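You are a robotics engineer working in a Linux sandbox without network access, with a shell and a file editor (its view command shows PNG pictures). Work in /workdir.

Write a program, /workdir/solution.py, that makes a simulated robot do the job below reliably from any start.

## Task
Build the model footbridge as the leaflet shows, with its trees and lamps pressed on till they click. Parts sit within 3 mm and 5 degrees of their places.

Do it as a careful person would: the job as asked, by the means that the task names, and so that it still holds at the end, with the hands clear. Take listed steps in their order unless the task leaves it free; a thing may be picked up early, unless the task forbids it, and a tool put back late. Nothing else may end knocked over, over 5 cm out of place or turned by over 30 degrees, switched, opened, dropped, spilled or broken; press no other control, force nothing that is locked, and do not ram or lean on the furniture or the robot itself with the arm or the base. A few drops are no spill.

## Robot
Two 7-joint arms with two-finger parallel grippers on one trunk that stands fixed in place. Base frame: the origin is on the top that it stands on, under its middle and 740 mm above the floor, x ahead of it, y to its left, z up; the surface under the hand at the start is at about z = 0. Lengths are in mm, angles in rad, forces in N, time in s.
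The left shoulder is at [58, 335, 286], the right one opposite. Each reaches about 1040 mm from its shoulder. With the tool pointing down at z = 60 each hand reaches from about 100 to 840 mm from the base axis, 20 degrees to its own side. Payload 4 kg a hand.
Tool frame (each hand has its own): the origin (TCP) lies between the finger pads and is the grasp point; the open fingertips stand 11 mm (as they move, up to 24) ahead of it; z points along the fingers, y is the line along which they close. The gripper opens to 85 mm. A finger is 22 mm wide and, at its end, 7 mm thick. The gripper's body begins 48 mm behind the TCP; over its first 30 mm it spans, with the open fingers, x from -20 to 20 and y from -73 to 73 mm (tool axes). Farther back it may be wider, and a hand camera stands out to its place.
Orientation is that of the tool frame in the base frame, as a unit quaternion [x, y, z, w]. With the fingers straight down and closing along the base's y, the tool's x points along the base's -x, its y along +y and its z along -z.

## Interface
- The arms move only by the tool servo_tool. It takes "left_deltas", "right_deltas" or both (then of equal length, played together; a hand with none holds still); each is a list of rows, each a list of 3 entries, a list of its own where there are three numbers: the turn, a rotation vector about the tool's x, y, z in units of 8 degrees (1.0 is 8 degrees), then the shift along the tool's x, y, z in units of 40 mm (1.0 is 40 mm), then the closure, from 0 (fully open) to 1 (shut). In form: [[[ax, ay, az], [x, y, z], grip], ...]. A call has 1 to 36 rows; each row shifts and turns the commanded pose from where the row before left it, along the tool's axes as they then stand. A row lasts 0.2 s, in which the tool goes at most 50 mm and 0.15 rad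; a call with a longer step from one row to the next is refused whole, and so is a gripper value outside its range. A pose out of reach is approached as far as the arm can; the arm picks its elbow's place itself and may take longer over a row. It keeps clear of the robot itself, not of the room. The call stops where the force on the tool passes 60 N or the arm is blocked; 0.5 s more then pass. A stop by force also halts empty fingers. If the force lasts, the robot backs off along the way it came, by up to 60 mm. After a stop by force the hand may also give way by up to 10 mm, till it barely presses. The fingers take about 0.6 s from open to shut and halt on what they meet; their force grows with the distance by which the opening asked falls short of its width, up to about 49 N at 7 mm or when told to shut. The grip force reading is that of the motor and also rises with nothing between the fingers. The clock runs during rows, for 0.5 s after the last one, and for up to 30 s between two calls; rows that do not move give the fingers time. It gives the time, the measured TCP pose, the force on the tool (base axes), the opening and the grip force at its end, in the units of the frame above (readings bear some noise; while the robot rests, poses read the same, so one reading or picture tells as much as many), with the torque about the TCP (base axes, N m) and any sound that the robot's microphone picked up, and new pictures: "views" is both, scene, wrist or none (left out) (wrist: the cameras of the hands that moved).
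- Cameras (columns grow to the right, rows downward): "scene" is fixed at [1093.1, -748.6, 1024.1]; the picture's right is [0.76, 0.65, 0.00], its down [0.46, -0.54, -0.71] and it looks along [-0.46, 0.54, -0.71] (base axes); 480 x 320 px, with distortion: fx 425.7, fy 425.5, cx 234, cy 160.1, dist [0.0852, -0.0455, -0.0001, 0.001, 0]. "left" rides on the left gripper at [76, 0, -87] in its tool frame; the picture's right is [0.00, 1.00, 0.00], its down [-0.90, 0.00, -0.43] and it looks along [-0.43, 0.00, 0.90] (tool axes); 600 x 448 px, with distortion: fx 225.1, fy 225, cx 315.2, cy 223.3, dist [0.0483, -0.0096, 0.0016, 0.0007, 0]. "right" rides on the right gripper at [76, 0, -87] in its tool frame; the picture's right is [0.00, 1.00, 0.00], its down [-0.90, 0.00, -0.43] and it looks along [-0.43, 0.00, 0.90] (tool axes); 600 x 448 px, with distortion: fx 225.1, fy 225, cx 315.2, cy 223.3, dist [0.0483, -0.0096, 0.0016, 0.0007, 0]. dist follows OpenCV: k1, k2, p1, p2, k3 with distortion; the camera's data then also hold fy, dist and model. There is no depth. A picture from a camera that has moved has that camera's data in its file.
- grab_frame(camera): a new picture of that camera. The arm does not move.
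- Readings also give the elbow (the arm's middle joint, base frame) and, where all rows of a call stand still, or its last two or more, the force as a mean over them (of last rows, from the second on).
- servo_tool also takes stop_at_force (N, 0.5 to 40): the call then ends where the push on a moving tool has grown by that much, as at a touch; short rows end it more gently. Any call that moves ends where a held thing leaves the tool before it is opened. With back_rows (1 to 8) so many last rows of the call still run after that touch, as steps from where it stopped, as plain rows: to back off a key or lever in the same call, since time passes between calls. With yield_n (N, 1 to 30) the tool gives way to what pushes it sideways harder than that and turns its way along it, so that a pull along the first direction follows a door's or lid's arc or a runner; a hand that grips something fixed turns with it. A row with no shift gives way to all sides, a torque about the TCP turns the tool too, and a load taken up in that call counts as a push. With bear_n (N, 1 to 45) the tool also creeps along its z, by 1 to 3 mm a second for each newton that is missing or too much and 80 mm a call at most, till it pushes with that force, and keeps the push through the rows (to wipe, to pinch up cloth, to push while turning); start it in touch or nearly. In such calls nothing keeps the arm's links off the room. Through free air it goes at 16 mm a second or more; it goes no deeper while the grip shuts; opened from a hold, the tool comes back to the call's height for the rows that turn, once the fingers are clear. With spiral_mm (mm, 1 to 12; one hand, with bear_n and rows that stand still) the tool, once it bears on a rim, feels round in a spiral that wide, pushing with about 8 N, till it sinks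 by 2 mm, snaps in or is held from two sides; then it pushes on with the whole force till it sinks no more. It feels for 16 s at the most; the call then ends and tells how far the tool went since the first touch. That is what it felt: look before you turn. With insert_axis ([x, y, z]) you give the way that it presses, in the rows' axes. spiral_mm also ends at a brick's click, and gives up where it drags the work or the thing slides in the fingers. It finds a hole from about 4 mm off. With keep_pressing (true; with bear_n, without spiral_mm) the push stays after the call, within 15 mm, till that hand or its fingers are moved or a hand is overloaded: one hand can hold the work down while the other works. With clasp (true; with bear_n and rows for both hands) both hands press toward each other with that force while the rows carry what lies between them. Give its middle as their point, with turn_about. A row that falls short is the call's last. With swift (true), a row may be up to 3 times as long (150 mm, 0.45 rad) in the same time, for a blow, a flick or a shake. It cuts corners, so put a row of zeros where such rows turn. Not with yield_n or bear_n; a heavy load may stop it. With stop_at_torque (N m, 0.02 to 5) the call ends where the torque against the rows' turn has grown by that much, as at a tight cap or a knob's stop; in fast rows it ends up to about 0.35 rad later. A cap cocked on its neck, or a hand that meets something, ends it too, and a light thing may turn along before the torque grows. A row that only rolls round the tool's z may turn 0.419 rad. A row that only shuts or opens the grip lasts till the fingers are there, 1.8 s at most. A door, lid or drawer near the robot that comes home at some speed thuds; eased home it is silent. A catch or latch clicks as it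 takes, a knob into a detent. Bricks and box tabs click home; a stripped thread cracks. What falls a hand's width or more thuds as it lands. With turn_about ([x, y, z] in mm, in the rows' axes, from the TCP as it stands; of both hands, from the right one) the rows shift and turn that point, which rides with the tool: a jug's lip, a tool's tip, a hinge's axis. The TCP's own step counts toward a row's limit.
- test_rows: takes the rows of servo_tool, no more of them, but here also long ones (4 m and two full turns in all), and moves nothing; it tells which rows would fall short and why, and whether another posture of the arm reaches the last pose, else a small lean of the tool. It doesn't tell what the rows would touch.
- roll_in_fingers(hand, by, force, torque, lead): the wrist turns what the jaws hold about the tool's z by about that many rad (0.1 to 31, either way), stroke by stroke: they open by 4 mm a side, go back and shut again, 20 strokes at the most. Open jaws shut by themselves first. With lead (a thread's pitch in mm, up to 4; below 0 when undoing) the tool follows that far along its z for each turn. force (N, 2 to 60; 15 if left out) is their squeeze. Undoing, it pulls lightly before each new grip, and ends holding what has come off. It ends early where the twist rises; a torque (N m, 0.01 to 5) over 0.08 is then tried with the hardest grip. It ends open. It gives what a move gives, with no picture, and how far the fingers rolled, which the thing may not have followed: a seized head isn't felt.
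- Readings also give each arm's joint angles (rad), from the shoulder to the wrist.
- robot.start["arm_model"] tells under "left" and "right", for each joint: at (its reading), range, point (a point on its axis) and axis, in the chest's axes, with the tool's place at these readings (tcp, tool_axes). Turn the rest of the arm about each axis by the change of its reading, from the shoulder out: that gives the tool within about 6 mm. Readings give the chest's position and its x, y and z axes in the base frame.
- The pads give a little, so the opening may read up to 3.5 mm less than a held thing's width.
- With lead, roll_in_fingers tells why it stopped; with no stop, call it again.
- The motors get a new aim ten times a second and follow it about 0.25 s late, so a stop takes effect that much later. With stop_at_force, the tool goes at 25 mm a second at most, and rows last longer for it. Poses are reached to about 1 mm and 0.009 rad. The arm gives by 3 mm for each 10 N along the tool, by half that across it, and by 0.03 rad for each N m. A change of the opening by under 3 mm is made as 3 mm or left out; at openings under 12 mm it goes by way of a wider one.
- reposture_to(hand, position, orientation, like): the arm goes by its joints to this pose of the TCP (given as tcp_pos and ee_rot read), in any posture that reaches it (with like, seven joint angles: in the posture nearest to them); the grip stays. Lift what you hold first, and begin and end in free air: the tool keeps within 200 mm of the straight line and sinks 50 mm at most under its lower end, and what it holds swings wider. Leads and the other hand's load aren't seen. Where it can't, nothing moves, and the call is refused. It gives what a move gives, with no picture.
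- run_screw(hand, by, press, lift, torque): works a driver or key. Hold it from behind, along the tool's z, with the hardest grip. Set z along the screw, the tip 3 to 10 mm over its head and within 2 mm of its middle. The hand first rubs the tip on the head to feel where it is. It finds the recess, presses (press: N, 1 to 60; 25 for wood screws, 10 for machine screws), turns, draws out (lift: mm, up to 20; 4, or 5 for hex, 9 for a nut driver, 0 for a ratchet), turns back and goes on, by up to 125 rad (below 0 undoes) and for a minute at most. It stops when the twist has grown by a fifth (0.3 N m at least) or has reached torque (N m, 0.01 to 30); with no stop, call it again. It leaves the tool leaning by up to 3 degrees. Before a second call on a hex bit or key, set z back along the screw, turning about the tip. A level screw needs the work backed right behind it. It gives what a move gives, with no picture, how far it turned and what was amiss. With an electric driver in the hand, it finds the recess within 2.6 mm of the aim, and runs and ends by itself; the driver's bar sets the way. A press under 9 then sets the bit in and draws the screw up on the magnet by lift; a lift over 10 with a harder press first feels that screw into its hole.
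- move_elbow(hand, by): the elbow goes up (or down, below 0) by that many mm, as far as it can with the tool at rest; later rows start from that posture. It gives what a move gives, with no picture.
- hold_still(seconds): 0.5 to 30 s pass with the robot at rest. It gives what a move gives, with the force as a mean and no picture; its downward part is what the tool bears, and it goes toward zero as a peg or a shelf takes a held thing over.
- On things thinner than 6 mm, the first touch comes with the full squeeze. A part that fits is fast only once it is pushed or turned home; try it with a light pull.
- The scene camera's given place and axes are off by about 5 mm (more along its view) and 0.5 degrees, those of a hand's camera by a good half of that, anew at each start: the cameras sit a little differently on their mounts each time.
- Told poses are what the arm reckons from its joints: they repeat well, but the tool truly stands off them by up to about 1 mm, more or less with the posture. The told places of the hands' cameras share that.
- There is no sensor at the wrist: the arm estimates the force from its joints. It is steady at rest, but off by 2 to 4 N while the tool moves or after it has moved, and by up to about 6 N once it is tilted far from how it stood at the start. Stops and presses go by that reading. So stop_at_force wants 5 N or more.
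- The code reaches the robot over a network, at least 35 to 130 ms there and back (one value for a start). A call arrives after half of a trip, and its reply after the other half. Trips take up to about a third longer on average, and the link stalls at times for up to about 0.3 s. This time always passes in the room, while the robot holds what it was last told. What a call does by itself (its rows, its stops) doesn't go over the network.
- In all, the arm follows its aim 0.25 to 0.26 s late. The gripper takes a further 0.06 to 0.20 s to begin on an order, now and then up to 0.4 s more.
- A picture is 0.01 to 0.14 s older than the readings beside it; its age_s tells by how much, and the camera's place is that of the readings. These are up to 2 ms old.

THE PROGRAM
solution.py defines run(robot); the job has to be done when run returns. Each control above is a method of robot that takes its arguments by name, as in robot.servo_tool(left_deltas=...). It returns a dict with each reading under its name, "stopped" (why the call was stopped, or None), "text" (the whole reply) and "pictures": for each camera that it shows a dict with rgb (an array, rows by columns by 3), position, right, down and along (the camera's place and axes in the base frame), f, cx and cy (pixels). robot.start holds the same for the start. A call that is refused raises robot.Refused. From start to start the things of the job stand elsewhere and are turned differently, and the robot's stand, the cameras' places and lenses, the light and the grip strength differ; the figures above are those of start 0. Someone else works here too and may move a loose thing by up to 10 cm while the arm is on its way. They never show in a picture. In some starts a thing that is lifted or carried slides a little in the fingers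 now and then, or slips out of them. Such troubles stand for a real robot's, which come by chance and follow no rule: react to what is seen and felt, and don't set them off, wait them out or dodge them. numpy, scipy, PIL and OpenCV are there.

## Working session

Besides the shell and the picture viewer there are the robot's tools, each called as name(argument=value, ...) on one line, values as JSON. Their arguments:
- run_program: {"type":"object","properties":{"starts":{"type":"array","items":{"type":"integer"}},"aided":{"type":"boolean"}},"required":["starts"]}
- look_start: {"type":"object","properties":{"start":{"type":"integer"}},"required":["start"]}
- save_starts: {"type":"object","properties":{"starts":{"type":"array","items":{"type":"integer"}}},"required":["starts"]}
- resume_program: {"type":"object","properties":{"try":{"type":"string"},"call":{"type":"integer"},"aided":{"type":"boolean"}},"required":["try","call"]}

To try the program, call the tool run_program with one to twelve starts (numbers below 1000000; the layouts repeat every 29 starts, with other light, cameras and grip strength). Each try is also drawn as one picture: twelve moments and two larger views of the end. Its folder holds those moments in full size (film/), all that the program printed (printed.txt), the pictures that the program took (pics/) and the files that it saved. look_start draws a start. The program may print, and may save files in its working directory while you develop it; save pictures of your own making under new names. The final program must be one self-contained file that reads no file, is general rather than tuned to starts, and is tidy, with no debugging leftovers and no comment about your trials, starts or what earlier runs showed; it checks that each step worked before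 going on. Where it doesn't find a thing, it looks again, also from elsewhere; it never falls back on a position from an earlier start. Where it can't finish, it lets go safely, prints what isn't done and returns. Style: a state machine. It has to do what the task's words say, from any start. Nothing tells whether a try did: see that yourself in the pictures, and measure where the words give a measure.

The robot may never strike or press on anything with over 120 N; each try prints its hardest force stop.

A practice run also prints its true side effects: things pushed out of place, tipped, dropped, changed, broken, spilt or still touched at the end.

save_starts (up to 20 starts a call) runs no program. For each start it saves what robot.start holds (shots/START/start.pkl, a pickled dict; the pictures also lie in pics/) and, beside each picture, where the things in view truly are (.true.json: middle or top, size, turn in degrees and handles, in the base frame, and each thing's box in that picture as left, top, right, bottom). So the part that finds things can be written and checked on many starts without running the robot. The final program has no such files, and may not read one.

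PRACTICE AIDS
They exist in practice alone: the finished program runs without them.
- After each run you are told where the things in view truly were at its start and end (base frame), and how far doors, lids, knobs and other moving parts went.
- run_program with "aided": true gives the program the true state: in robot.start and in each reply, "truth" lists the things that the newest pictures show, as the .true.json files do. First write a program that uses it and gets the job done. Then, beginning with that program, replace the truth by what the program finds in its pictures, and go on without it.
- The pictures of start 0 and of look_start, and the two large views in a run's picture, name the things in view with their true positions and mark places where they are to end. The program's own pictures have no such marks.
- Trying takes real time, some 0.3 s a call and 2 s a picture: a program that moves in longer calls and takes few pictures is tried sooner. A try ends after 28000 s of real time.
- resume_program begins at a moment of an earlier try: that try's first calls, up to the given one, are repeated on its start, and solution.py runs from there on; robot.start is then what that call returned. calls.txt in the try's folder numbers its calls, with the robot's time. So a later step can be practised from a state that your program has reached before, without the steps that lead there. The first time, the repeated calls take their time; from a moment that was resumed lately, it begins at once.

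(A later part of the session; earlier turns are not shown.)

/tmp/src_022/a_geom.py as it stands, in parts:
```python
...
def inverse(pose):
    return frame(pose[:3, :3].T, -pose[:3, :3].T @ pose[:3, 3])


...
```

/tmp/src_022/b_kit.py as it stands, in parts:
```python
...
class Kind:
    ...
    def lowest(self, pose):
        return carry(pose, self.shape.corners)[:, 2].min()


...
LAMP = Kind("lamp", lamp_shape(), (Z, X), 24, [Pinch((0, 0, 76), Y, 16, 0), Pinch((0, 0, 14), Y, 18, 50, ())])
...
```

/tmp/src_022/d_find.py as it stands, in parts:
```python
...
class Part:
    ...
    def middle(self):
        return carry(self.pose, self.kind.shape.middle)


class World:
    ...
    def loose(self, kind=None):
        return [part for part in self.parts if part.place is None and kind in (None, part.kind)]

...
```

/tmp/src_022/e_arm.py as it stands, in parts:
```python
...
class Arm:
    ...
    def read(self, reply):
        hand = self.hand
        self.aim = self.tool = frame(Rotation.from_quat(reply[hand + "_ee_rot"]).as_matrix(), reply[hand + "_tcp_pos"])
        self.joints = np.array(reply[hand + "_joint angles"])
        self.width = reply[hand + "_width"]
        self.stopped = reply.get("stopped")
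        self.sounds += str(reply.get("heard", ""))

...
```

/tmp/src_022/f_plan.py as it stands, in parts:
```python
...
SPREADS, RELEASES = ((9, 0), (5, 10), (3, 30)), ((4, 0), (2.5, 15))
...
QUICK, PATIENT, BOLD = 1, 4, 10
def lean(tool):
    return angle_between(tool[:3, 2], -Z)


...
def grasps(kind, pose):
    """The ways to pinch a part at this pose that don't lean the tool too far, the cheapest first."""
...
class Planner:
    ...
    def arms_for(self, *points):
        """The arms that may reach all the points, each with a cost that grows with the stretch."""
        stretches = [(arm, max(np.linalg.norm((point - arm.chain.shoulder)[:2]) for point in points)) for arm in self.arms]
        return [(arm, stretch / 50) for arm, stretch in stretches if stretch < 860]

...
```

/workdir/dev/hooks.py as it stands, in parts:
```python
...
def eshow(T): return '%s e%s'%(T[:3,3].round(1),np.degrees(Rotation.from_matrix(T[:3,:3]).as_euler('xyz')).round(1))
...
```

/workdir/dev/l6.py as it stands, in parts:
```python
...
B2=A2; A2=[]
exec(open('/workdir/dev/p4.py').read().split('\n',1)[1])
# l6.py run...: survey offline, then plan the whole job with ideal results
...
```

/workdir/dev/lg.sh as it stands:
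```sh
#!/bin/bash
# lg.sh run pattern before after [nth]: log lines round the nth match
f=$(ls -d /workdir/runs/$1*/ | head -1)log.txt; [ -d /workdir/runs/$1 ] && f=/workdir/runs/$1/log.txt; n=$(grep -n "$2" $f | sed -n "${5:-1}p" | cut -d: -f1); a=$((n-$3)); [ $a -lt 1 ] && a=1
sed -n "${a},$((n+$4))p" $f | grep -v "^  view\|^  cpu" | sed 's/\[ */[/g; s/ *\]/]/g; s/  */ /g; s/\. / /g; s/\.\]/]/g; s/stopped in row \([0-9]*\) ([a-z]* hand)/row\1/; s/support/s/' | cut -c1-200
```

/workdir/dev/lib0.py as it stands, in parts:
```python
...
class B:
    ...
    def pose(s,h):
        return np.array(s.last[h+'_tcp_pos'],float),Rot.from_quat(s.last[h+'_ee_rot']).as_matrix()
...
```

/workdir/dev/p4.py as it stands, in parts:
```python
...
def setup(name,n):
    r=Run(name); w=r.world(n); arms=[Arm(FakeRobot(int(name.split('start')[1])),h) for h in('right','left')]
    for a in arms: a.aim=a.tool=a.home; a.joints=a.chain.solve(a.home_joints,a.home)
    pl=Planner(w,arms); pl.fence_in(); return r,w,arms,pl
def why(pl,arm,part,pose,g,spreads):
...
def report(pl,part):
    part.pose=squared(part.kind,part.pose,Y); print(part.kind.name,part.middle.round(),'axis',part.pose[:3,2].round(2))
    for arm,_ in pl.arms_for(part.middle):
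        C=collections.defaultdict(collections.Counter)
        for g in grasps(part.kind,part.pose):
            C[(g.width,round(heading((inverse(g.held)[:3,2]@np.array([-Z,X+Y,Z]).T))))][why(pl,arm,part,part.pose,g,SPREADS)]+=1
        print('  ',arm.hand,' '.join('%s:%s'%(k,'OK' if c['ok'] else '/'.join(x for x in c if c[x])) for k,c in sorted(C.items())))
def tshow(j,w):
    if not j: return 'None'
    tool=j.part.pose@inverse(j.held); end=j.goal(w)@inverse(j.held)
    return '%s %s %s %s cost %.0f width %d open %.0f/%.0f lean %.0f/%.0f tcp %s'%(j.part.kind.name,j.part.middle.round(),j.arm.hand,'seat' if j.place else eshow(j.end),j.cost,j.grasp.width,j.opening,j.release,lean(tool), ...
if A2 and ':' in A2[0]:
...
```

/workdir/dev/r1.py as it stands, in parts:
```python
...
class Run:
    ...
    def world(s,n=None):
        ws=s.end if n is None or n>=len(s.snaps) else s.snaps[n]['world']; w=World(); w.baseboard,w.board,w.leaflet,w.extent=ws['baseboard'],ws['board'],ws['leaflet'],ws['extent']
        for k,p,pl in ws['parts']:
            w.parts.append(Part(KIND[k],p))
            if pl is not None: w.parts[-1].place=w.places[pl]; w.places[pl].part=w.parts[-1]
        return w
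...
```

run_program(starts=[100,101,102,103,104,105,106,107,108,109,110,111])

```text
start 100: the program ran to its end; ended at 1912 s after 604 calls; force stops 0; side effects: none; picture: runs/022_start100/film.png
truly, at the start (base frame, mm): bridge baseboard middle [457.0, -68.0, 25.0], turned 90.0 degrees; bridge deck middle [612.0, -69.0, 20.0], turned 90.0 degrees; bridge pier middle [496.0, 184.0, 36.0], turned -17.0 degrees; bridge stair middle [333.0, 286.0, 31.0], turned 22.0 degrees; bridge truss middle [506.0, -378.0, 55.0], turned 180.0 degrees; bridge pier middle [541.0, 263.0, 36.0], turned 104.0 degrees; bridge stair middle [682.0, 312.0, 38.0], turned -92.0 degrees; bridge truss middle [505.0, -433.0, 55.0], turned 180.0 degrees; cross beam middle [552.0, -305.0, 17.0], turned -49.0 degrees; cross beam middle [645.0, -309.0, 17.0], turned 120.0 degrees; cross beam middle [395.0, -322.0, 17.0], turned 115.0 degrees; model street lamp middle [628.0, 106.0, 54.0], turned 90.0 degrees; model tree middle [563.0, 322.0, 27.0], turned -86.0 degrees; model street lamp middle [628.0, 161.0, 54.0], turned 90.0 degrees; model tree middle [488.0, 388.0, 15.0], turned 140.0 degrees; bridge leaflet middle [232.0, -48.0, 133.0], turned 90.0 degrees
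truly, at the end (base frame, mm): bridge baseboard middle [457.0, -68.0, 25.0], turned 90.0 degrees; bridge deck middle [457.0, -68.0, 72.0], turned 90.0 degrees; bridge pier middle [456.0, -173.0, 52.0], turned -90.0 degrees; bridge stair middle [456.0, -225.0, 54.0], turned 90.0 degrees; bridge truss middle [479.0, -67.0, 111.0], turned -90.0 degrees; bridge pier middle [457.0, 37.0, 52.0], turned 90.0 degrees; bridge stair middle [457.0, 89.0, 54.0], turned -90.0 degrees; bridge truss middle [435.0, -67.0, 111.0], turned -90.0 degrees; cross beam middle [456.0, -67.0, 149.0], turned -90.0 degrees; cross beam middle [458.0, 3.0, 149.0], turned 90.0 degrees; cross beam middle [456.0, -137.0, 149.0], turned 90.0 degrees; model street lamp middle [684.0, 95.0, 16.0], turned -137.0 degrees; model tree middle [404.0, 92.0, 73.0], turned -137.0 degrees; model street lamp middle [510.0, 102.0, 70.0], turned 90.0 degrees; model tree middle [403.0, -228.0, 73.0], turned 90.0 degrees; orange t-shirt middle [180.0, -544.0, 39.0], its own corners (two of the hem, then the upper outer ends) [[185.0, -463.0, 6.0], [203.0, -539.0, 5.0], [82.0, -560.0, 5.0], [253.0, -483.0, 7.0]], the middle of its top edge [128.0, -636.0, 6.0], 17% lying open
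Setback: the pier isn't where it was
Setback: things have moved
Setback: no lamp is to be had
Setback: no lamp is to be had
Setback: no lamp is to be had
Setback: no lamp is to be had
Setback: no lamp is to be had
Setback: no lamp is to be had
Setback: no lamp is to be had
Setback: no lamp is to be had
Setback: no lamp is to be had
Setback: no lamp is to be had
Setback: no lamp is to be had
Setback: no lamp is to be had
Setback: no lamp is to be had
Setback: no lamp is to be had
Not in place: lamp
views 146 calls 319 cpu 2536

start 101: the program ran to its end; ended at 848 s after 476 calls; force stops 0; side effects: none; picture: runs/022_start101/film.png
truly, at the start (base frame, mm): bridge baseboard middle [448.0, -163.0, 25.0], turned 89.0 degrees; bridge deck middle [603.0, -164.0, 20.0], turned 89.0 degrees; bridge pier middle [512.0, 99.0, 36.0], turned -148.0 degrees; bridge stair middle [654.0, 149.0, 38.0], turned 53.0 degrees; bridge truss middle [495.0, -473.0, 55.0], turned 179.0 degrees; bridge pier middle [521.0, 182.0, 36.0], turned 89.0 degrees; bridge stair middle [381.0, 220.0, 38.0], turned 160.0 degrees; bridge truss middle [494.0, -528.0, 55.0], turned 179.0 degrees; cross beam middle [546.0, -282.0, 17.0], turned 177.0 degrees; cross beam middle [659.0, -135.0, 17.0], turned 5.0 degrees; cross beam middle [411.0, -431.0, 17.0], turned 54.0 degrees; model street lamp middle [619.0, 11.0, 54.0], turned 89.0 degrees; model tree middle [632.0, 280.0, 15.0], turned 171.0 degrees; model street lamp middle [620.0, 66.0, 54.0], turned 89.0 degrees; model tree middle [595.0, 230.0, 27.0], turned -105.0 degrees; bridge leaflet middle [235.0, -70.0, 133.0], turned 89.0 degrees
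truly, at the end (base frame, mm): bridge baseboard middle [447.0, -163.0, 25.0], turned 89.0 degrees; bridge deck middle [447.0, -162.0, 72.0], turned 89.0 degrees; bridge pier middle [445.0, -268.0, 52.0], turned -91.0 degrees; bridge stair middle [449.0, -6.0, 54.0], turned -91.0 degrees; bridge truss middle [425.0, -161.0, 111.0], turned -91.0 degrees; bridge pier middle [448.0, -58.0, 52.0], turned 89.0 degrees; bridge stair middle [445.0, -320.0, 54.0], turned 89.0 degrees; bridge truss middle [469.0, -162.0, 111.0], turned -91.0 degrees; cross beam middle [448.0, -91.0, 149.0], turned -91.0 degrees; cross beam middle [448.0, -162.0, 149.0], turned 88.0 degrees; cross beam middle [446.0, -232.0, 149.0], turned 89.0 degrees; model street lamp middle [498.0, -333.0, 70.0], turned 90.0 degrees; model tree middle [392.0, -322.0, 73.0], turned 95.0 degrees; model street lamp middle [502.0, 7.0, 70.0], turned 89.0 degrees; model tree middle [396.0, -2.0, 73.0], turned 78.0 degrees; orange t-shirt middle [180.0, -644.0, 39.0], its own corners (two of the hem, then the upper outer ends) [[185.0, -563.0, 6.0], [203.0, -639.0, 5.0], [82.0, -660.0, 5.0], [253.0, -583.0, 7.0]], the middle of its top edge [128.0, -736.0, 6.0], 17% lying open
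Setback: the way was blocked
Setback: the stair slid in the fingers
Setback: the stair slid in the fingers
Setback: the stair didn't stay
Setback: the truss slid in the fingers
Setback: the cross beam was missed
The footbridge is built.
views 111 calls 280 cpu 134

start 102: the program ran to its end; ended at 816 s after 451 calls; force stops 0; side effects: none; picture: runs/022_start102/film.png
truly, at the start (base frame, mm): bridge baseboard middle [455.0, -70.0, 25.0], turned 90.0 degrees; bridge deck middle [610.0, -70.0, 20.0], turned 90.0 degrees; bridge pier middle [525.0, 195.0, 36.0], turned 90.0 degrees; bridge stair middle [313.0, 292.0, 17.0], turned 51.0 degrees; bridge truss middle [505.0, -380.0, 55.0], turned -180.0 degrees; bridge pier middle [557.0, 253.0, 36.0], turned -173.0 degrees; bridge stair middle [550.0, 397.0, 26.0], turned -81.0 degrees; bridge truss middle [505.0, -435.0, 55.0], turned -180.0 degrees; cross beam middle [661.0, -351.0, 17.0], turned 40.0 degrees; cross beam middle [502.0, -311.0, 17.0], turned -151.0 degrees; cross beam middle [677.0, -257.0, 17.0], turned -143.0 degrees; model street lamp middle [625.0, 105.0, 54.0], turned 90.0 degrees; model tree middle [681.0, 315.0, 27.0], turned -18.0 degrees; model street lamp middle [625.0, 160.0, 54.0], turned 90.0 degrees; model tree middle [435.0, 363.0, 18.0], turned 99.0 degrees; bridge project board middle [525.0, -70.0, 11.0], turned 90.0 degrees
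truly, at the end (base frame, mm): bridge baseboard middle [455.0, -70.0, 25.0], turned 90.0 degrees; bridge deck middle [456.0, -69.0, 72.0], turned 90.0 degrees; bridge pier middle [455.0, 35.0, 52.0], turned 90.0 degrees; bridge stair middle [454.0, -226.0, 54.0], turned 90.0 degrees; bridge truss middle [478.0, -70.0, 111.0], turned -90.0 degrees; bridge pier middle [455.0, -175.0, 52.0], turned 90.0 degrees; bridge stair middle [455.0, 87.0, 54.0], turned -90.0 degrees; bridge truss middle [434.0, -70.0, 111.0], turned -90.0 degrees; cross beam middle [455.0, -70.0, 149.0], turned 90.0 degrees; cross beam middle [456.0, -139.0, 149.0], turned -90.0 degrees; cross beam middle [456.0, 0.0, 149.0], turned -90.0 degrees; model street lamp middle [507.0, -240.0, 70.0], turned 45.0 degrees; model tree middle [401.0, -230.0, 73.0], turned 82.0 degrees; model street lamp middle [508.0, 100.0, 70.0], turned 90.0 degrees; model tree middle [402.0, 90.0, 73.0], turned -131.0 degrees; orange t-shirt middle [180.0, -544.0, 39.0], its own corners (two of the hem, then the upper outer ends) [[185.0, -463.0, 6.0], [203.0, -539.0, 5.0], [82.0, -560.0, 5.0], [253.0, -483.0, 7.0]], the middle of its top edge [128.0, -636.0, 6.0], 17% lying open
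The footbridge is built.
views 103 calls 271 cpu 145

start 103: the program ran to its end; ended at 783 s after 444 calls; force stops 0; side effects: none; picture: runs/022_start103/film.png
truly, at the start (base frame, mm): bridge baseboard middle [455.0, -70.0, 25.0], turned 90.0 degrees; bridge deck middle [610.0, -70.0, 20.0], turned 90.0 degrees; bridge pier middle [547.0, 186.0, 36.0], turned -144.0 degrees; bridge stair middle [368.0, 236.0, 38.0], turned -68.0 degrees; bridge truss middle [505.0, -380.0, 55.0], turned -180.0 degrees; bridge pier middle [482.0, 289.0, 36.0], turned -168.0 degrees; bridge stair middle [415.0, 344.0, 34.0], turned 127.0 degrees; bridge truss middle [505.0, -435.0, 55.0], turned -180.0 degrees; cross beam middle [676.0, -278.0, 17.0], turned -145.0 degrees; cross beam middle [589.0, -306.0, 17.0], turned 163.0 degrees; cross beam middle [405.0, -347.0, 17.0], turned -73.0 degrees; model street lamp middle [625.0, 105.0, 54.0], turned 90.0 degrees; model tree middle [473.0, 221.0, 27.0], turned -153.0 degrees; model street lamp middle [625.0, 160.0, 54.0], turned 90.0 degrees; model tree middle [665.0, 245.0, 27.0], turned 74.0 degrees; bridge leaflet middle [228.0, -48.0, 133.0], turned 95.0 degrees
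truly, at the end (base frame, mm): bridge baseboard middle [455.0, -70.0, 25.0], turned 90.0 degrees; bridge deck middle [456.0, -70.0, 72.0], turned 90.0 degrees; bridge pier middle [455.0, -175.0, 52.0], turned 90.0 degrees; bridge stair middle [455.0, 87.0, 54.0], turned -90.0 degrees; bridge truss middle [433.0, -69.0, 111.0], turned -90.0 degrees; bridge pier middle [455.0, 35.0, 52.0], turned 89.0 degrees; bridge stair middle [455.0, -227.0, 54.0], turned 90.0 degrees; bridge truss middle [478.0, -69.0, 111.0], turned -90.0 degrees; cross beam middle [456.0, -70.0, 149.0], turned -90.0 degrees; cross beam middle [456.0, 0.0, 149.0], turned -90.0 degrees; cross beam middle [456.0, -139.0, 149.0], turned -90.0 degrees; model street lamp middle [507.0, -240.0, 70.0], turned 86.0 degrees; model tree middle [402.0, 90.0, 73.0], turned 46.0 degrees; model street lamp middle [508.0, 100.0, 70.0], turned 90.0 degrees; model tree middle [401.0, -230.0, 73.0], turned 2.0 degrees; orange t-shirt middle [180.0, -544.0, 39.0], its own corners (two of the hem, then the upper outer ends) [[185.0, -463.0, 6.0], [203.0, -539.0, 5.0], [82.0, -560.0, 5.0], [253.0, -483.0, 7.0]], the middle of its top edge [128.0, -636.0, 6.0], 17% lying open
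Setback: the stair stood on a rim
Setback: the lamp stood on a rim
Setback: the lamp slid in the fingers
The footbridge is built.
views 102 calls 266 cpu 129

start 104: the program ran to its end; ended at 866 s after 481 calls; force stops 0; side effects: none; picture: runs/022_start104/film.png
truly, at the start (base frame, mm): bridge baseboard middle [459.0, -164.0, 25.0], turned 90.0 degrees; bridge deck middle [614.0, -165.0, 20.0], turned 90.0 degrees; bridge pier middle [529.0, 101.0, 36.0], turned 90.0 degrees; bridge stair middle [545.0, 277.0, 17.0], turned -4.0 degrees; bridge truss middle [508.0, -474.0, 55.0], turned 180.0 degrees; bridge pier middle [555.0, 162.0, 36.0], turned -173.0 degrees; bridge stair middle [416.0, 223.0, 38.0], turned -60.0 degrees; bridge truss middle [508.0, -529.0, 55.0], turned 180.0 degrees; cross beam middle [670.0, -460.0, 17.0], turned 178.0 degrees; cross beam middle [572.0, -327.0, 17.0], turned 116.0 degrees; cross beam middle [608.0, -425.0, 17.0], turned 90.0 degrees; model street lamp middle [629.0, 10.0, 54.0], turned 90.0 degrees; model tree middle [447.0, 136.0, 27.0], turned 62.0 degrees; model street lamp middle [629.0, 65.0, 54.0], turned 90.0 degrees; model tree middle [345.0, 99.0, 18.0], turned -160.0 degrees; bridge project board middle [529.0, -164.0, 11.0], turned 90.0 degrees
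truly, at the end (base frame, mm): bridge baseboard middle [458.0, -164.0, 25.0], turned 90.0 degrees; bridge deck middle [460.0, -164.0, 72.0], turned 90.0 degrees; bridge pier middle [459.0, -269.0, 52.0], turned 90.0 degrees; bridge stair middle [458.0, -321.0, 54.0], turned 90.0 degrees; bridge truss middle [437.0, -163.0, 111.0], turned -90.0 degrees; bridge pier middle [459.0, -60.0, 52.0], turned 89.0 degrees; bridge stair middle [459.0, -7.0, 54.0], turned -90.0 degrees; bridge truss middle [482.0, -164.0, 111.0], turned -90.0 degrees; cross beam middle [460.0, -93.0, 149.0], turned -90.0 degrees; cross beam middle [460.0, -164.0, 149.0], turned -90.0 degrees; cross beam middle [459.0, -233.0, 149.0], turned 90.0 degrees; model street lamp middle [511.0, -334.0, 70.0], turned 90.0 degrees; model tree middle [406.0, -4.0, 73.0], turned 39.0 degrees; model street lamp middle [512.0, 6.0, 70.0], turned 90.0 degrees; model tree middle [405.0, -324.0, 73.0], turned -81.0 degrees; orange t-shirt middle [180.0, -644.0, 39.0], its own corners (two of the hem, then the upper outer ends) [[185.0, -563.0, 6.0], [203.0, -639.0, 5.0], [82.0, -660.0, 5.0], [253.0, -583.0, 7.0]], the middle of its top edge [128.0, -736.0, 6.0], 17% lying open
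Setback: things have moved
Setback: the cross beam slid in the fingers
Setback: the tree slid in the fingers
Setback: the tree stood on a rim
Setback: the tree slid in the fingers
The footbridge is built.
views 112 calls 284 cpu 135

start 105: the program ran to its end; ended at 1341 s after 590 calls; force stops 0; side effects: none; picture: runs/022_start105/film.png
truly, at the start (base frame, mm): bridge baseboard middle [455.0, -70.0, 25.0], turned 90.0 degrees; bridge deck middle [610.0, -70.0, 20.0], turned 90.0 degrees; bridge pier middle [525.0, 195.0, 36.0], turned 90.0 degrees; bridge stair middle [331.0, 328.0, 31.0], turned 11.0 degrees; bridge truss middle [505.0, -380.0, 55.0], turned -180.0 degrees; bridge pier middle [564.0, 265.0, 36.0], turned -39.0 degrees; bridge stair middle [321.0, 272.0, 27.0], turned 56.0 degrees; bridge truss middle [505.0, -435.0, 55.0], turned -180.0 degrees; cross beam middle [354.0, -159.0, 5.0], turned -177.0 degrees; cross beam middle [662.0, -367.0, 17.0], turned 27.0 degrees; cross beam middle [441.0, -341.0, 17.0], turned 53.0 degrees; model street lamp middle [625.0, 105.0, 54.0], turned 90.0 degrees; model tree middle [448.0, 193.0, 27.0], turned -119.0 degrees; model street lamp middle [625.0, 160.0, 54.0], turned 90.0 degrees; model tree middle [487.0, 316.0, 27.0], turned -176.0 degrees; bridge leaflet middle [218.0, -71.0, 133.0], turned 92.0 degrees
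truly, at the end (base frame, mm): bridge baseboard middle [455.0, -70.0, 25.0], turned 90.0 degrees; bridge deck middle [455.0, -70.0, 72.0], turned 90.0 degrees; bridge pier middle [455.0, 35.0, 52.0], turned 90.0 degrees; bridge stair middle [455.0, 87.0, 54.0], turned -90.0 degrees; bridge truss middle [478.0, -71.0, 111.0], turned -90.0 degrees; bridge pier middle [455.0, -175.0, 52.0], turned -90.0 degrees; bridge stair middle [455.0, -227.0, 54.0], turned 90.0 degrees; bridge truss middle [433.0, -71.0, 111.0], turned -90.0 degrees; cross beam middle [455.0, -71.0, 149.0], turned 90.0 degrees; cross beam middle [456.0, 0.0, 149.0], turned 90.0 degrees; cross beam middle [456.0, -140.0, 149.0], turned 90.0 degrees; model street lamp middle [508.0, -240.0, 70.0], turned 82.0 degrees; model tree middle [402.0, 90.0, 73.0], turned 51.0 degrees; model street lamp middle [508.0, 100.0, 70.0], turned 90.0 degrees; model tree middle [402.0, -230.0, 73.0], turned 80.0 degrees; orange t-shirt middle [180.0, -544.0, 39.0], its own corners (two of the hem, then the upper outer ends) [[185.0, -463.0, 6.0], [203.0, -539.0, 5.0], [82.0, -560.0, 5.0], [253.0, -483.0, 7.0]], the middle of its top edge [128.0, -636.0, 6.0], 17% lying open
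Setback: the pier isn't where it was
Setback: the stair isn't where it was
Setback: no cross beam is to be had
Setback: no cross beam is to be had
Setback: no cross beam is to be had
Setback: no cross beam is to be had
Setback: no cross beam is to be had
Setback: no cross beam is to be had
The footbridge is built.
views 136 calls 333 cpu 510

start 106: the program ran to its end; ended at 1012 s after 528 calls; force stops 1, the hardest at 64 N; side effects: none; picture: runs/022_start106/film.png
truly, at the start (base frame, mm): bridge baseboard middle [405.0, -70.0, 25.0], turned 90.0 degrees; bridge deck middle [560.0, -70.0, 20.0], turned 90.0 degrees; bridge pier middle [521.0, 186.0, 36.0], turned 153.0 degrees; bridge stair middle [620.0, 217.0, 38.0], turned 173.0 degrees; bridge truss middle [455.0, -380.0, 55.0], turned -180.0 degrees; bridge pier middle [523.0, 298.0, 36.0], turned 151.0 degrees; bridge stair middle [519.0, 377.0, 26.0], turned -179.0 degrees; bridge truss middle [455.0, -435.0, 55.0], turned -180.0 degrees; cross beam middle [555.0, -238.0, 17.0], turned 90.0 degrees; cross beam middle [361.0, -340.0, 17.0], turned 52.0 degrees; cross beam middle [572.0, -342.0, 17.0], turned 105.0 degrees; model street lamp middle [575.0, 105.0, 54.0], turned 90.0 degrees; model tree middle [628.0, 163.0, 27.0], turned -123.0 degrees; model street lamp middle [575.0, 160.0, 54.0], turned 90.0 degrees; model tree middle [291.0, 250.0, 18.0], turned -104.0 degrees; bridge leaflet middle [185.0, 20.0, 133.0], turned 86.0 degrees
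truly, at the end (base frame, mm): bridge baseboard middle [405.0, -70.0, 25.0], turned 90.0 degrees; bridge deck middle [405.0, -69.0, 72.0], turned 90.0 degrees; bridge pier middle [406.0, -174.0, 52.0], turned 90.0 degrees; bridge stair middle [405.0, 87.0, 54.0], turned -90.0 degrees; bridge truss middle [428.0, -68.0, 111.0], turned 90.0 degrees; bridge pier middle [405.0, 36.0, 52.0], turned 90.0 degrees; bridge stair middle [406.0, -227.0, 54.0], turned 90.0 degrees; bridge truss middle [383.0, -69.0, 111.0], turned -90.0 degrees; cross beam middle [405.0, 1.0, 149.0], turned 91.0 degrees; cross beam middle [405.0, -69.0, 149.0], turned 91.0 degrees; cross beam middle [405.0, -139.0, 149.0], turned 92.0 degrees; model street lamp middle [458.0, -240.0, 70.0], turned 30.0 degrees; model tree middle [352.0, 90.0, 73.0], turned 25.0 degrees; model street lamp middle [458.0, 100.0, 70.0], turned 89.0 degrees; model tree middle [352.0, -230.0, 73.0], turned -55.0 degrees; orange t-shirt middle [130.0, -544.0, 39.0], its own corners (two of the hem, then the upper outer ends) [[135.0, -463.0, 6.0], [153.0, -539.0, 5.0], [32.0, -560.0, 5.0], [203.0, -483.0, 7.0]], the middle of its top edge [78.0, -636.0, 6.0], 17% lying open
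Setback: the pier isn't where it was
Setback: the deck slipped out
Setback: the deck slid in the fingers
Setback: the stair slid in the fingers
Setback: the truss slipped out
Setback: the tree slid in the fingers
Setback: the tree slid in the fingers
Setback: the tree slid in the fingers
The footbridge is built.
views 123 calls 308 cpu 259

start 107: the program ran to its end; ended at 1030 s after 547 calls; force stops 0; side effects: none; picture: runs/022_start107/film.png
truly, at the start (base frame, mm): bridge baseboard middle [455.0, -70.0, 25.0], turned 90.0 degrees; bridge deck middle [610.0, -70.0, 20.0], turned 90.0 degrees; bridge pier middle [497.0, 194.0, 36.0], turned 40.0 degrees; bridge stair middle [427.0, 370.0, 17.0], turned 5.0 degrees; bridge truss middle [505.0, -380.0, 55.0], turned 180.0 degrees; bridge pier middle [572.0, 194.0, 36.0], turned 52.0 degrees; bridge stair middle [323.0, 268.0, 17.0], turned -104.0 degrees; bridge truss middle [505.0, -435.0, 55.0], turned 180.0 degrees; cross beam middle [651.0, -294.0, 17.0], turned -144.0 degrees; cross beam middle [341.0, -134.0, 5.0], turned 179.0 degrees; cross beam middle [560.0, -307.0, 17.0], turned 125.0 degrees; model street lamp middle [625.0, 105.0, 54.0], turned 90.0 degrees; model tree middle [604.0, 258.0, 27.0], turned 57.0 degrees; model street lamp middle [625.0, 160.0, 54.0], turned 90.0 degrees; model tree middle [652.0, 355.0, 15.0], turned 7.0 degrees; bridge project board middle [525.0, -70.0, 11.0], turned 90.0 degrees
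truly, at the end (base frame, mm): bridge baseboard middle [455.0, -70.0, 25.0], turned 90.0 degrees; bridge deck middle [456.0, -70.0, 72.0], turned 90.0 degrees; bridge pier middle [455.0, 35.0, 52.0], turned -90.0 degrees; bridge stair middle [455.0, 87.0, 54.0], turned -90.0 degrees; bridge truss middle [478.0, -70.0, 111.0], turned -90.0 degrees; bridge pier middle [455.0, -175.0, 52.0], turned 90.0 degrees; bridge stair middle [455.0, -227.0, 54.0], turned 90.0 degrees; bridge truss middle [434.0, -70.0, 111.0], turned -90.0 degrees; cross beam middle [456.0, 0.0, 149.0], turned -90.0 degrees; cross beam middle [457.0, -69.0, 149.0], turned -90.0 degrees; cross beam middle [457.0, -139.0, 149.0], turned 90.0 degrees; model street lamp middle [508.0, -240.0, 70.0], turned 90.0 degrees; model tree middle [402.0, 90.0, 73.0], turned -56.0 degrees; model street lamp middle [508.0, 100.0, 70.0], turned 90.0 degrees; model tree middle [402.0, -230.0, 73.0], turned -129.0 degrees; orange t-shirt middle [180.0, -544.0, 39.0], its own corners (two of the hem, then the upper outer ends) [[185.0, -463.0, 6.0], [203.0, -539.0, 5.0], [82.0, -560.0, 5.0], [253.0, -483.0, 7.0]], the middle of its top edge [127.0, -636.0, 6.0], 17% lying open
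Setback: the pier stood on a rim
The footbridge is built.
views 124 calls 336 cpu 220

start 108: the simulator could not run this start; take another

start 109: the program ran to its end; ended at 858 s after 476 calls; force stops 0; side effects: none; picture: runs/022_start109/film.png
truly, at the start (base frame, mm): bridge baseboard middle [455.0, -70.0, 25.0], turned 90.0 degrees; bridge deck middle [610.0, -70.0, 20.0], turned 90.0 degrees; bridge pier middle [514.0, 180.0, 36.0], turned -112.0 degrees; bridge stair middle [341.0, 267.0, 32.0], turned -9.0 degrees; bridge truss middle [505.0, -380.0, 55.0], turned 180.0 degrees; bridge pier middle [576.0, 294.0, 36.0], turned -97.0 degrees; bridge stair middle [354.0, 339.0, 34.0], turned 149.0 degrees; bridge truss middle [505.0, -435.0, 55.0], turned 180.0 degrees; cross beam middle [409.0, -329.0, 17.0], turned -58.0 degrees; cross beam middle [651.0, -320.0, 17.0], turned 41.0 degrees; cross beam middle [478.0, -323.0, 17.0], turned 49.0 degrees; model street lamp middle [625.0, 105.0, 54.0], turned 90.0 degrees; model tree middle [478.0, 371.0, 15.0], turned 51.0 degrees; model street lamp middle [625.0, 160.0, 54.0], turned 90.0 degrees; model tree middle [670.0, 378.0, 15.0], turned 21.0 degrees; bridge leaflet middle [212.0, -38.0, 133.0], turned 92.0 degrees
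truly, at the end (base frame, mm): bridge baseboard middle [455.0, -70.0, 25.0], turned 90.0 degrees; bridge deck middle [455.0, -69.0, 72.0], turned 90.0 degrees; bridge pier middle [455.0, 35.0, 52.0], turned 90.0 degrees; bridge stair middle [455.0, 87.0, 54.0], turned -90.0 degrees; bridge truss middle [478.0, -69.0, 111.0], turned -90.0 degrees; bridge pier middle [455.0, -175.0, 52.0], turned 90.0 degrees; bridge stair middle [454.0, -227.0, 54.0], turned 90.0 degrees; bridge truss middle [433.0, -69.0, 111.0], turned -90.0 degrees; cross beam middle [456.0, -68.0, 149.0], turned -90.0 degrees; cross beam middle [455.0, 2.0, 149.0], turned 90.0 degrees; cross beam middle [456.0, -138.0, 149.0], turned 90.0 degrees; model street lamp middle [507.0, -240.0, 70.0], turned 90.0 degrees; model tree middle [401.0, -230.0, 73.0], turned 99.0 degrees; model street lamp middle [508.0, 100.0, 70.0], turned 90.0 degrees; model tree middle [402.0, 90.0, 73.0], turned -127.0 degrees; orange t-shirt middle [180.0, -544.0, 39.0], its own corners (two of the hem, then the upper outer ends) [[185.0, -463.0, 6.0], [203.0, -539.0, 5.0], [82.0, -560.0, 5.0], [253.0, -483.0, 7.0]], the middle of its top edge [127.0, -636.0, 6.0], 17% lying open
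Setback: the pier isn't where it was
Setback: the stair slid in the fingers
Setback: the tree slid in the fingers
The footbridge is built.
views 110 calls 281 cpu 153

start 110: the program ran to its end; ended at 905 s after 500 calls; force stops 0; side effects: none; picture: runs/022_start110/film.png
truly, at the start (base frame, mm): bridge baseboard middle [455.0, -70.0, 25.0], turned 90.0 degrees; bridge deck middle [610.0, -70.0, 20.0], turned 90.0 degrees; bridge pier middle [557.0, 185.0, 36.0], turned -157.0 degrees; bridge stair middle [442.0, 252.0, 38.0], turned -43.0 degrees; bridge truss middle [505.0, -380.0, 55.0], turned -180.0 degrees; bridge pier middle [546.0, 284.0, 36.0], turned 143.0 degrees; bridge stair middle [446.0, 389.0, 17.0], turned -28.0 degrees; bridge truss middle [505.0, -435.0, 55.0], turned -180.0 degrees; cross beam middle [512.0, -308.0, 17.0], turned 92.0 degrees; cross beam middle [432.0, -326.0, 17.0], turned -121.0 degrees; cross beam middle [666.0, -288.0, 17.0], turned 46.0 degrees; model street lamp middle [625.0, 105.0, 54.0], turned 90.0 degrees; model tree middle [324.0, 272.0, 15.0], turned -148.0 degrees; model street lamp middle [625.0, 160.0, 54.0], turned 90.0 degrees; model tree middle [655.0, 300.0, 27.0], turned 91.0 degrees; bridge project board middle [525.0, -70.0, 11.0], turned 90.0 degrees
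truly, at the end (base frame, mm): bridge baseboard middle [455.0, -70.0, 25.0], turned 90.0 degrees; bridge deck middle [454.0, -69.0, 72.0], turned 90.0 degrees; bridge pier middle [455.0, 35.0, 52.0], turned 90.0 degrees; bridge stair middle [455.0, 87.0, 54.0], turned -90.0 degrees; bridge truss middle [476.0, -69.0, 111.0], turned -90.0 degrees; bridge pier middle [454.0, -175.0, 52.0], turned 90.0 degrees; bridge stair middle [455.0, -227.0, 54.0], turned 90.0 degrees; bridge truss middle [432.0, -69.0, 111.0], turned -90.0 degrees; cross beam middle [455.0, -68.0, 149.0], turned 89.0 degrees; cross beam middle [454.0, -138.0, 149.0], turned -90.0 degrees; cross beam middle [455.0, 2.0, 149.0], turned 90.0 degrees; model street lamp middle [508.0, -240.0, 70.0], turned -16.0 degrees; model tree middle [402.0, 90.0, 73.0], turned -34.0 degrees; model street lamp middle [508.0, 100.0, 70.0], turned 91.0 degrees; model tree middle [402.0, -230.0, 73.0], turned 81.0 degrees; orange t-shirt middle [180.0, -544.0, 39.0], its own corners (two of the hem, then the upper outer ends) [[185.0, -463.0, 6.0], [203.0, -539.0, 5.0], [82.0, -560.0, 5.0], [253.0, -483.0, 7.0]], the middle of its top edge [127.0, -636.0, 6.0], 17% lying open
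Setback: the pier isn't where it was
Setback: the pier slid in the fingers
Setback: the truss stood on a rim
Setback: the truss slid in the fingers
Setback: the cross beam slid in the fingers
Setback: the tree slid in the fingers
The footbridge is built.
views 116 calls 297 cpu 213

start 111: the program ran to its end; ended at 895 s after 480 calls; force stops 0; side effects: none; picture: runs/022_start111/film.png
truly, at the start (base frame, mm): bridge baseboard middle [476.0, -125.0, 25.0], turned 96.0 degrees; bridge deck middle [610.0, -120.0, 20.0], turned 90.0 degrees; bridge pier middle [549.0, 134.0, 36.0], turned -39.0 degrees; bridge stair middle [691.0, 316.0, 26.0], turned -143.0 degrees; bridge truss middle [505.0, -430.0, 55.0], turned -180.0 degrees; bridge pier middle [510.0, 209.0, 36.0], turned 43.0 degrees; bridge stair middle [535.0, 306.0, 32.0], turned 156.0 degrees; bridge truss middle [505.0, -485.0, 55.0], turned -180.0 degrees; cross beam middle [673.0, -181.0, 17.0], turned 23.0 degrees; cross beam middle [678.0, -264.0, 17.0], turned 33.0 degrees; cross beam middle [622.0, -355.0, 17.0], turned 173.0 degrees; model street lamp middle [625.0, 55.0, 54.0], turned 90.0 degrees; model tree middle [425.0, 324.0, 15.0], turned 78.0 degrees; model street lamp middle [625.0, 110.0, 54.0], turned 90.0 degrees; model tree middle [583.0, 239.0, 27.0], turned -177.0 degrees; bridge project board middle [525.0, -120.0, 11.0], turned 90.0 degrees
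truly, at the end (base frame, mm): bridge baseboard middle [475.0, -125.0, 25.0], turned 96.0 degrees; bridge deck middle [476.0, -125.0, 72.0], turned 96.0 degrees; bridge pier middle [487.0, -229.0, 52.0], turned -84.0 degrees; bridge stair middle [459.0, 31.0, 54.0], turned -84.0 degrees; bridge truss middle [454.0, -128.0, 111.0], turned -84.0 degrees; bridge pier middle [464.0, -21.0, 52.0], turned 96.0 degrees; bridge stair middle [493.0, -281.0, 54.0], turned 96.0 degrees; bridge truss middle [498.0, -123.0, 111.0], turned -84.0 degrees; cross beam middle [468.0, -56.0, 149.0], turned 96.0 degrees; cross beam middle [476.0, -126.0, 149.0], turned 97.0 degrees; cross beam middle [484.0, -194.0, 149.0], turned -84.0 degrees; model street lamp middle [510.0, 50.0, 70.0], turned 87.0 degrees; model tree middle [440.0, -290.0, 73.0], turned -20.0 degrees; model street lamp middle [547.0, -288.0, 70.0], turned 86.0 degrees; model tree middle [405.0, 28.0, 73.0], turned -119.0 degrees; orange t-shirt middle [180.0, -594.0, 39.0], its own corners (two of the hem, then the upper outer ends) [[185.0, -513.0, 6.0], [203.0, -589.0, 5.0], [82.0, -610.0, 5.0], [253.0, -533.0, 7.0]], the middle of its top edge [128.0, -686.0, 6.0], 17% lying open
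Setback: the pier slipped out
Setback: the stair slid in the fingers
The footbridge is built.
views 110 calls 288 cpu 174
```

```bash
cd /workdir && grep -n "lamp\|SETBACK\|DRAG\|cpu" runs/022_start100/log.txt | sed 's/\[ */[/g; s/  */ /g' | cut -c1-150 | head -70
```

```text
56: part lamp [628.2 106.2 54. ] [0. -0. 14.1] 0.73 c0.51
57: part lamp [628.5 161.3 54. ] [-0. 0. -95.3] 0.73 c0.41
58: cpu 46 s
64: cpu 3 s
109: SETBACK the pier isn't where it was
130: part lamp [628.2 106.2 54. ] [0. -0. 89.8] 0.73 c0.51
131: part lamp [628.5 161.3 54. ] [0. -0. 89.8] 0.73 c0.41
135: cpu 4 s
173: cpu 3 s
217: cpu 3 s
253: cpu 3 s
291: cpu 3 s
331: cpu 3 s
479: cpu 3 s
589: FORGET lamp [628. 106. 54.]
590: SETBACK things have moved
604: part lamp [628.5 161.3 54. ] [0. -0. 89.8] 0.73 c0.41
605: part lamp [679.3 90.3 16.5] [-157.7 -78.7 -66.5] 0.68 c0.70
608: cpu 4 s
646: plan lamp [628. 161. 54.] left place 12 cost 10 width 16 open 34/24 lean 0/0 cam -90/-90 tcp in part [0. 0. 89.45]
681: refit lamp [170.5 -53.1 -0.5] e[-0.1 0.1 -0. ] support 0.68
684: cpu 183 s
686: FORGET lamp [679. 90. 16.]
687: SETBACK no lamp is to be had
698: part lamp [679. 90.1 16.6] [168.8 -79.9 -31.9] 0.63 c0.66
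701: cpu 187 s
703: DRAG ('left', '[679. 90.1 43.3] e[-180. 0. -133.3]', array([8.23, 8.74, -0. ]))
709: FORGET lamp [679. 90. 17.]
710: SETBACK no lamp is to be had
711: cpu 26 s
722: part lamp [684.8 94.6 15.7] [-156.6 -77.7 -81.5] 0.62 c0.74
725: cpu 156 s
727: FORGET lamp [685. 95. 16.]
728: SETBACK no lamp is to be had
739: part lamp [684.3 94.6 15.7] [-159.9 -78. -78.4] 0.62 c0.65
742: cpu 138 s
744: DRAG None
745: FORGET lamp [684. 95. 16.]
746: SETBACK no lamp is to be had
747: cpu 22 s
758: part lamp [684.6 94.6 15.7] [162.5 -78.1 -40. ] 0.61 c0.66
761: cpu 158 s
763: FORGET lamp [685. 95. 16.]
764: SETBACK no lamp is to be had
775: part lamp [684.8 94.6 15.4] [-165.8 -78.7 -72.2] 0.62 c0.66
778: cpu 155 s
780: DRAG None
781: FORGET lamp [685. 95. 15.]
782: SETBACK no lamp is to be had
783: cpu 25 s
794: part lamp [684.6 94.3 16. ] [154.7 -77.6 -32. ] 0.62 c0.67
797: cpu 156 s
799: FORGET lamp [685. 94. 16.]
800: SETBACK no lamp is to be had
811: part lamp [684.4 94.6 15.7] [-167.5 -78.6 -70.5] 0.62 c0.66
814: cpu 159 s
816: DRAG None
817: FORGET lamp [684. 95. 16.]
818: SETBACK no lamp is to be had
819: cpu 27 s
830: part lamp [684.6 94.4 15.6] [-167. -78.1 -71.2] 0.62 c0.65
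833: cpu 161 s
835: FORGET lamp [685. 94. 16.]
836: SETBACK no lamp is to be had
847: part lamp [684.5 94.6 15.1] [161. -78. -38.4] 0.62 c0.68
850: cpu 165 s
852: DRAG None
853: FORGET lamp [684. 95. 15.]
854: SETBACK no lamp is to be had
855: cpu 26 s
```

```bash
cd /workdir && dev/lg.sh 022_start100 "FORGET lamp" 12 3; grep -n "view\|^[A-Z]" runs/022_start100/log.txt | sed -n '/^5[89][0-9]/p;/^6[0-9][0-9]/p' | tr '\n' ' ' | cut -c1-1200; cat dev/v1.py
```

```text
 refit tree [7.2 -124.5 -16.3] e[0 -0.4 0] s 0.8
CHOOSE
 plan tree [582 -62 57] right place 11 cost 10 width 30 open 48/38 lean 0/0 cam -90/-90 tcp in part [0 0 67.74]
APPROACH
 t605.0 l tcp[401.2 514.2 330.4] w85.3 g0 F[0 -2 1] 
 t608.8 l tcp[401 513.8 330.4] w85.3 g0 F[-0 0 -3] 
 t613.4 r tcp[582.4 -62.1 144.1] w60.5 g0 F[-2 0 -0] 
 settle: change 2.5 0.5 s 0.84 272
 settle: change 2.1 0.5 s 0.84 272
 settle: change 4.0 0.5 s 0.84 272
 FORGET lamp [628 106 54]
 SETBACK things have moved
CHOOSE
SEARCH
581:APPROACH 585:  view 81 right 591:CHOOSE 592:SEARCH 595:  view 82 left 598:  view 83 left 600:  view 84 left 602:  view 85 left 606:CHOOSE 609:APPROACH 612:  view 86 right 616:GRASP 621:  view 87 right 624:CARRY 626:ALIGN 627:  view 88 right 632:SEAT 634:PRESS 637:RELEASE 641:CHECK 642:  view 89 right 645:CHOOSE 647:APPROACH 650:  view 90 left 654:GRASP 659:  view 91 left 662:CARRY 664:ALIGN 665:  view 92 left 670:SEAT 672:PRESS 674:RELEASE 678:CHECK 679:  view 93 left 682:CHOOSE 685:FREE 688:SEARCH 690:  view 94 left 693:  view 95 left 695:  view 96 left 697:  view 97 left 699:CHOOSE 
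exec(open('/workdir/dev/r1.py').read())
r=Run(A2[0]); size=int(A2[1]); ims=[]
for n in map(int,A2[2:]):
    im=cv2.resize(r.view(n).rgb,(size,size*448//600),interpolation=cv2.INTER_AREA); cv2.putText(im,str(n),(3,14),0,0.5,(255,0,255),1); ims.append(im)
tile(ims,1800//size)
```

```bash
cd /workdir && python dev/v1.py 022_start100 450 94 95 96 97 && cat > /tmp/t1.py <<'E'
exec(open('/workdir/dev/p4.py').read())
r,w,arms,pl=setup('022_start100',94)
print(eshow(w.board),eshow(w.baseboard))
w9=r.world(90); part=w9.loose(LAMP); part=[p for p in part if p.middle[2]<30][0]; w.parts.append(part)
for pat in (QUICK,BOLD):
    pl.patience=pat; report(pl,part)
print(part.pose, LAMP.lowest(part.pose))
for arm,_ in pl.arms_for(part.middle):
  for g in grasps(LAMP,part.pose):
    if why(pl,arm,part,part.pose,g,SPREADS)=='ok':
        tool=part.pose@inverse(g.held); print(arm.hand,g.width,inverse(g.held)[:3,3].round(),inverse(g.held)[:3,2].round(2),'lean %.0f'%lean(tool),g.seats,round(g.cost))
E
python /tmp/t1.py | head -60
```

```text
[527.59 -68.29  12.06] e[-0.01 -0.01 89.8 ] [457.2  -68.26  27.88] e[ 0.02  0.05 89.86]
lamp [679.  90.  16.] axis [ 0.71 -0.68 -0.18]
   right (16, -168):ik (16, -160):ik (16, -158):ik (16, -150):ik (16, -148):ik (16, -145):ik (16, -142):ik/floor (16, -141):floor/ik (16, -135):ik (16, -129):ik/floor (16, -126):ik/floor (16, -125):floor (16, -120):ik (16, -115):floor (16, -113):floor (16, -112):floor (16, -111):ik (16, -105):ik (16, -102):floor (16, -101):floor (16, -90):ik/floor (16, -79):floor (16, -78):ik (16, -75):ik (16, -69):ik (16, -68):floor (16, -67):ik/floor (16, -65):ik (16, -60):ik (16, -54):ik (16, -51):ik (16, -45):ik (16, -35):ik (16, -32):ik (16, -20):ik (16, 0):ik (16, 45):ik (16, 63):ik (16, 90):ik (16, 126):ik (16, 148):ik (16, 160):ik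 (16, 180):ik (18, -168):ik (18, -160):ik (18, -158):ik (18, -150):ik (18, -148):ik (18, -145):ik (18, -142):ik/floor (18, -141):floor/ik (18, -135):ik (18, -129):ik/floor (18, -126):ik/floor (18, -125):floor (18, -120):ik (18, -115):floor (18, -113):floor/ik (18, -112):floor (18, -111):ik (18, -105):ik (18, -102):floor/spread (18, -101):floor (18, -90):ik/floor (18, -79):floor (18, -78):ik (18, -75):ik (18, -69):ik (18, -68):floor (18, -67):floor (18, -65):ik (18, -60):ik (18, -54):ik (18, -51):ik (18, -45):ik (18, -35):ik (18, -32):ik (18, -20):ik (18, 0):ik (18, 45):ik (18, 63):ik (18, 90):ik (18, 126):ik (18, 148):ik (18, 160):ik (18, 180):ik
   left (16, -168):floor (16, -160):floor (16, -158):floor (16, -150):floor (16, -148):floor (16, -145):floor (16, -142):floor (16, -141):floor (16, -135):floor (16, -129):floor (16, -126):ik/floor (16, -125):floor (16, -120):floor (16, -115):floor (16, -113):floor/ik (16, -112):floor/ik (16, -111):floor (16, -105):floor (16, -102):floor (16, -101):ik/floor (16, -90):ik/floor (16, -79):ik (16, -78):ik (16, -75):ik (16, -69):ik (16, -68):ik (16, -67):ik (16, -65):ik (16, -60):ik (16, -54):ik (16, -51):ik (16, -45):ik (16, -35):ik (16, -32):ik (16, -20):ik (16, 0):ik (16, 45):ik (16, 63):ik (16, 90):ik (16, 126):ik (16, 148):ik/floor (16, 160):floor (16, 180):ik/floor (18, -168):floor (18, -160):floor (18, -158):floor (18, -150):floor (18, -148):floor (18, -145):floor (18, -142):floor (18, -141):floor (18, -135):floor (18, -129):floor (18, -126):floor/ik (18, -125):floor (18, -120):OK (18, -115):floor (18, -113):floor/ik (18, -112):floor/ik (18, -111):floor/spread (18, -105):OK (18, -102):floor/spread (18, -101):ik/floor (18, -90):OK (18, -79):ik (18, -78):ik (18, -75):ik (18, -69):ik (18, -68):ik (18, -67):ik (18, -65):ik (18, -60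):ik (18, -54):ik (18, -51):ik (18, -45):ik (18, -35):ik (18, -32):ik (18, -20):ik (18, 0):ik (18, 45):ik (18, 63):ik (18, 90):ik (18, 126):ik (18, 148):floor (18, 160):floor (18, 180):floor/ik
lamp [679.  90.  16.] axis [ 0.71 -0.68 -0.18]
   right (16, -168):ik (16, -160):ik (16, -158):ik (16, -150):ik (16, -148):ik (16, -145):ik (16, -142):ik/floor (16, -141):floor/ik (16, -135):ik (16, -129):ik/floor (16, -126):ik/floor (16, -125):floor (16, -120):ik (16, -115):floor (16, -113):floor (16, -112):floor (16, -111):ik (16, -105):ik (16, -102):floor (16, -101):floor (16, -90):ik/floor (16, -79):floor (16, -78):ik (16, -75):ik (16, -69):ik (16, -68):floor (16, -67):ik/floor (16, -65):ik (16, -60):ik (16, -54):ik (16, -51):ik (16, -45):ik (16, -35):ik (16, -32):ik (16, -20):ik (16, 0):ik (16, 45):ik (16, 63):ik (16, 90):ik (16, 126):ik (16, 148):ik (16, 160):ik (16, 180):ik (18, -168):ik (18, -160):ik (18, -158):ik (18, -150):ik (18, -148):ik (18, -145):ik (18, -142):ik/floor (18, -141):floor/ik (18, -135):ik (18, -129):ik/floor (18, -126):ik/floor (18, -125):floor (18, -120):ik (18, -115):floor (18, -113):floor/ik (18, -112):floor (18, -111):ik (18, -105):ik (18, -102):floor/spread (18, -101):floor (18, -90):ik/floor (18, -79):floor (18, -78):ik (18, -75):ik (18, -69):ik (18, -68):floor (18, -67):floor (18, -65):ik (18, -60):ik (18, -54):ik (18, -51):ik (18, -45):ik (18, -35):ik (18, -32):ik (18, -20):ik (18, 0):ik (18, 45):ik (18, 63):ik (18, 90):ik (18, 126):ik (18, 148):ik (18, 160):ik (18, 180):ik
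   left (16, -168):floor (16, -160):floor (16, -158):floor (16, -150):floor (16, -148):floor (16, -145):floor (16, -142):floor (16, -141):floor (16, -135):floor (16, -129):floor (16, -126):ik/floor (16, -125):floor (16, -120):floor (16, -115):floor (16, -113):floor/ik (16, -112):floor/ik (16, -111):floor (16, -105):floor (16, -102):floor (16, -101):ik/floor (16, -90):ik/floor (16, -79):ik (16, -78):ik (16, -75):ik (16, -69):ik (16, -68):ik (16, -67):ik (16, -65):ik (16, -60):ik (16, -54):ik (16, -51):ik (16, -45):ik (16, -35):ik (16, -32):ik (16, -20):ik (16, 0):ik (16, 45):ik (16, 63):ik (16, 90):ik (16, 126):ik (16, 148):ik/floor (16, 160):floor (16, 180):ik/floor (18, -168):floor (18, -160):floor (18, -158):floor (18, -150):floor (18, -148):floor (18, -145):floor (18, -142):floor (18, -141):floor (18, -135):floor (18, -129):floor (18, -126):floor/ik (18, -125):floor (18, -120):OK (18, -115):floor (18, -113):floor/ik (18, -112):floor/ik (18, -111):floor/spread (18, -105):OK (18, -102):floor/spread (18, -101):ik/floor (18, -90):OK (18, -79):ik (18, -78):ik (18, -75):ik (18, -69):ik (18, -68):ik (18, -67):ik (18, -65):ik (18, -60):ik (18, -54):ik (18, -51):ik (18, -45):ik (18, -35):ik (18, -32):ik (18, -20):ik (18, 0):ik (18, 45):ik (18, 63):ik (18, 90):ik (18, 126):ik (18, 148):floor (18, 160):floor (18, 180):floor/ik
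[[  0.13  -0.69   0.71 649.49]
 [ -0.13  -0.72  -0.68 118.88]
 [  0.98   0.    -0.18  24.11]
 [  0.     0.     0.     1.  ]] 2.0800947605367313
left 18 [18. -0.  9.] [-0.97  0.    0.26] lean 5 False 58
left 18 [18.  0.  9.] [-0.97  0.    0.26] lean 5 False 58
left 18 [18. -0. 14.] [-1.  0. -0.] lean 10 False 59
left 18 [18.  0. 14.] [-1.  0. -0.] lean 10 False 59
left 18 [21. -0.  8.] [-0.97  0.    0.26] lean 5 False 75
left 18 [21.  0.  8.] [-0.97  0.    0.26] lean 5 False 75
left 18 [21. -0. 14.] [-1.  0. -0.] lean 10 False 76
left 18 [21.  0. 14.] [-1.  0. -0.] lean 10 False 76
left 18 [19. -0.  3.] [-0.87  0.    0.5 ] lean 20 False 79
left 18 [19.  0.  3.] [-0.87  0.    0.5 ] lean 20 False 79
```

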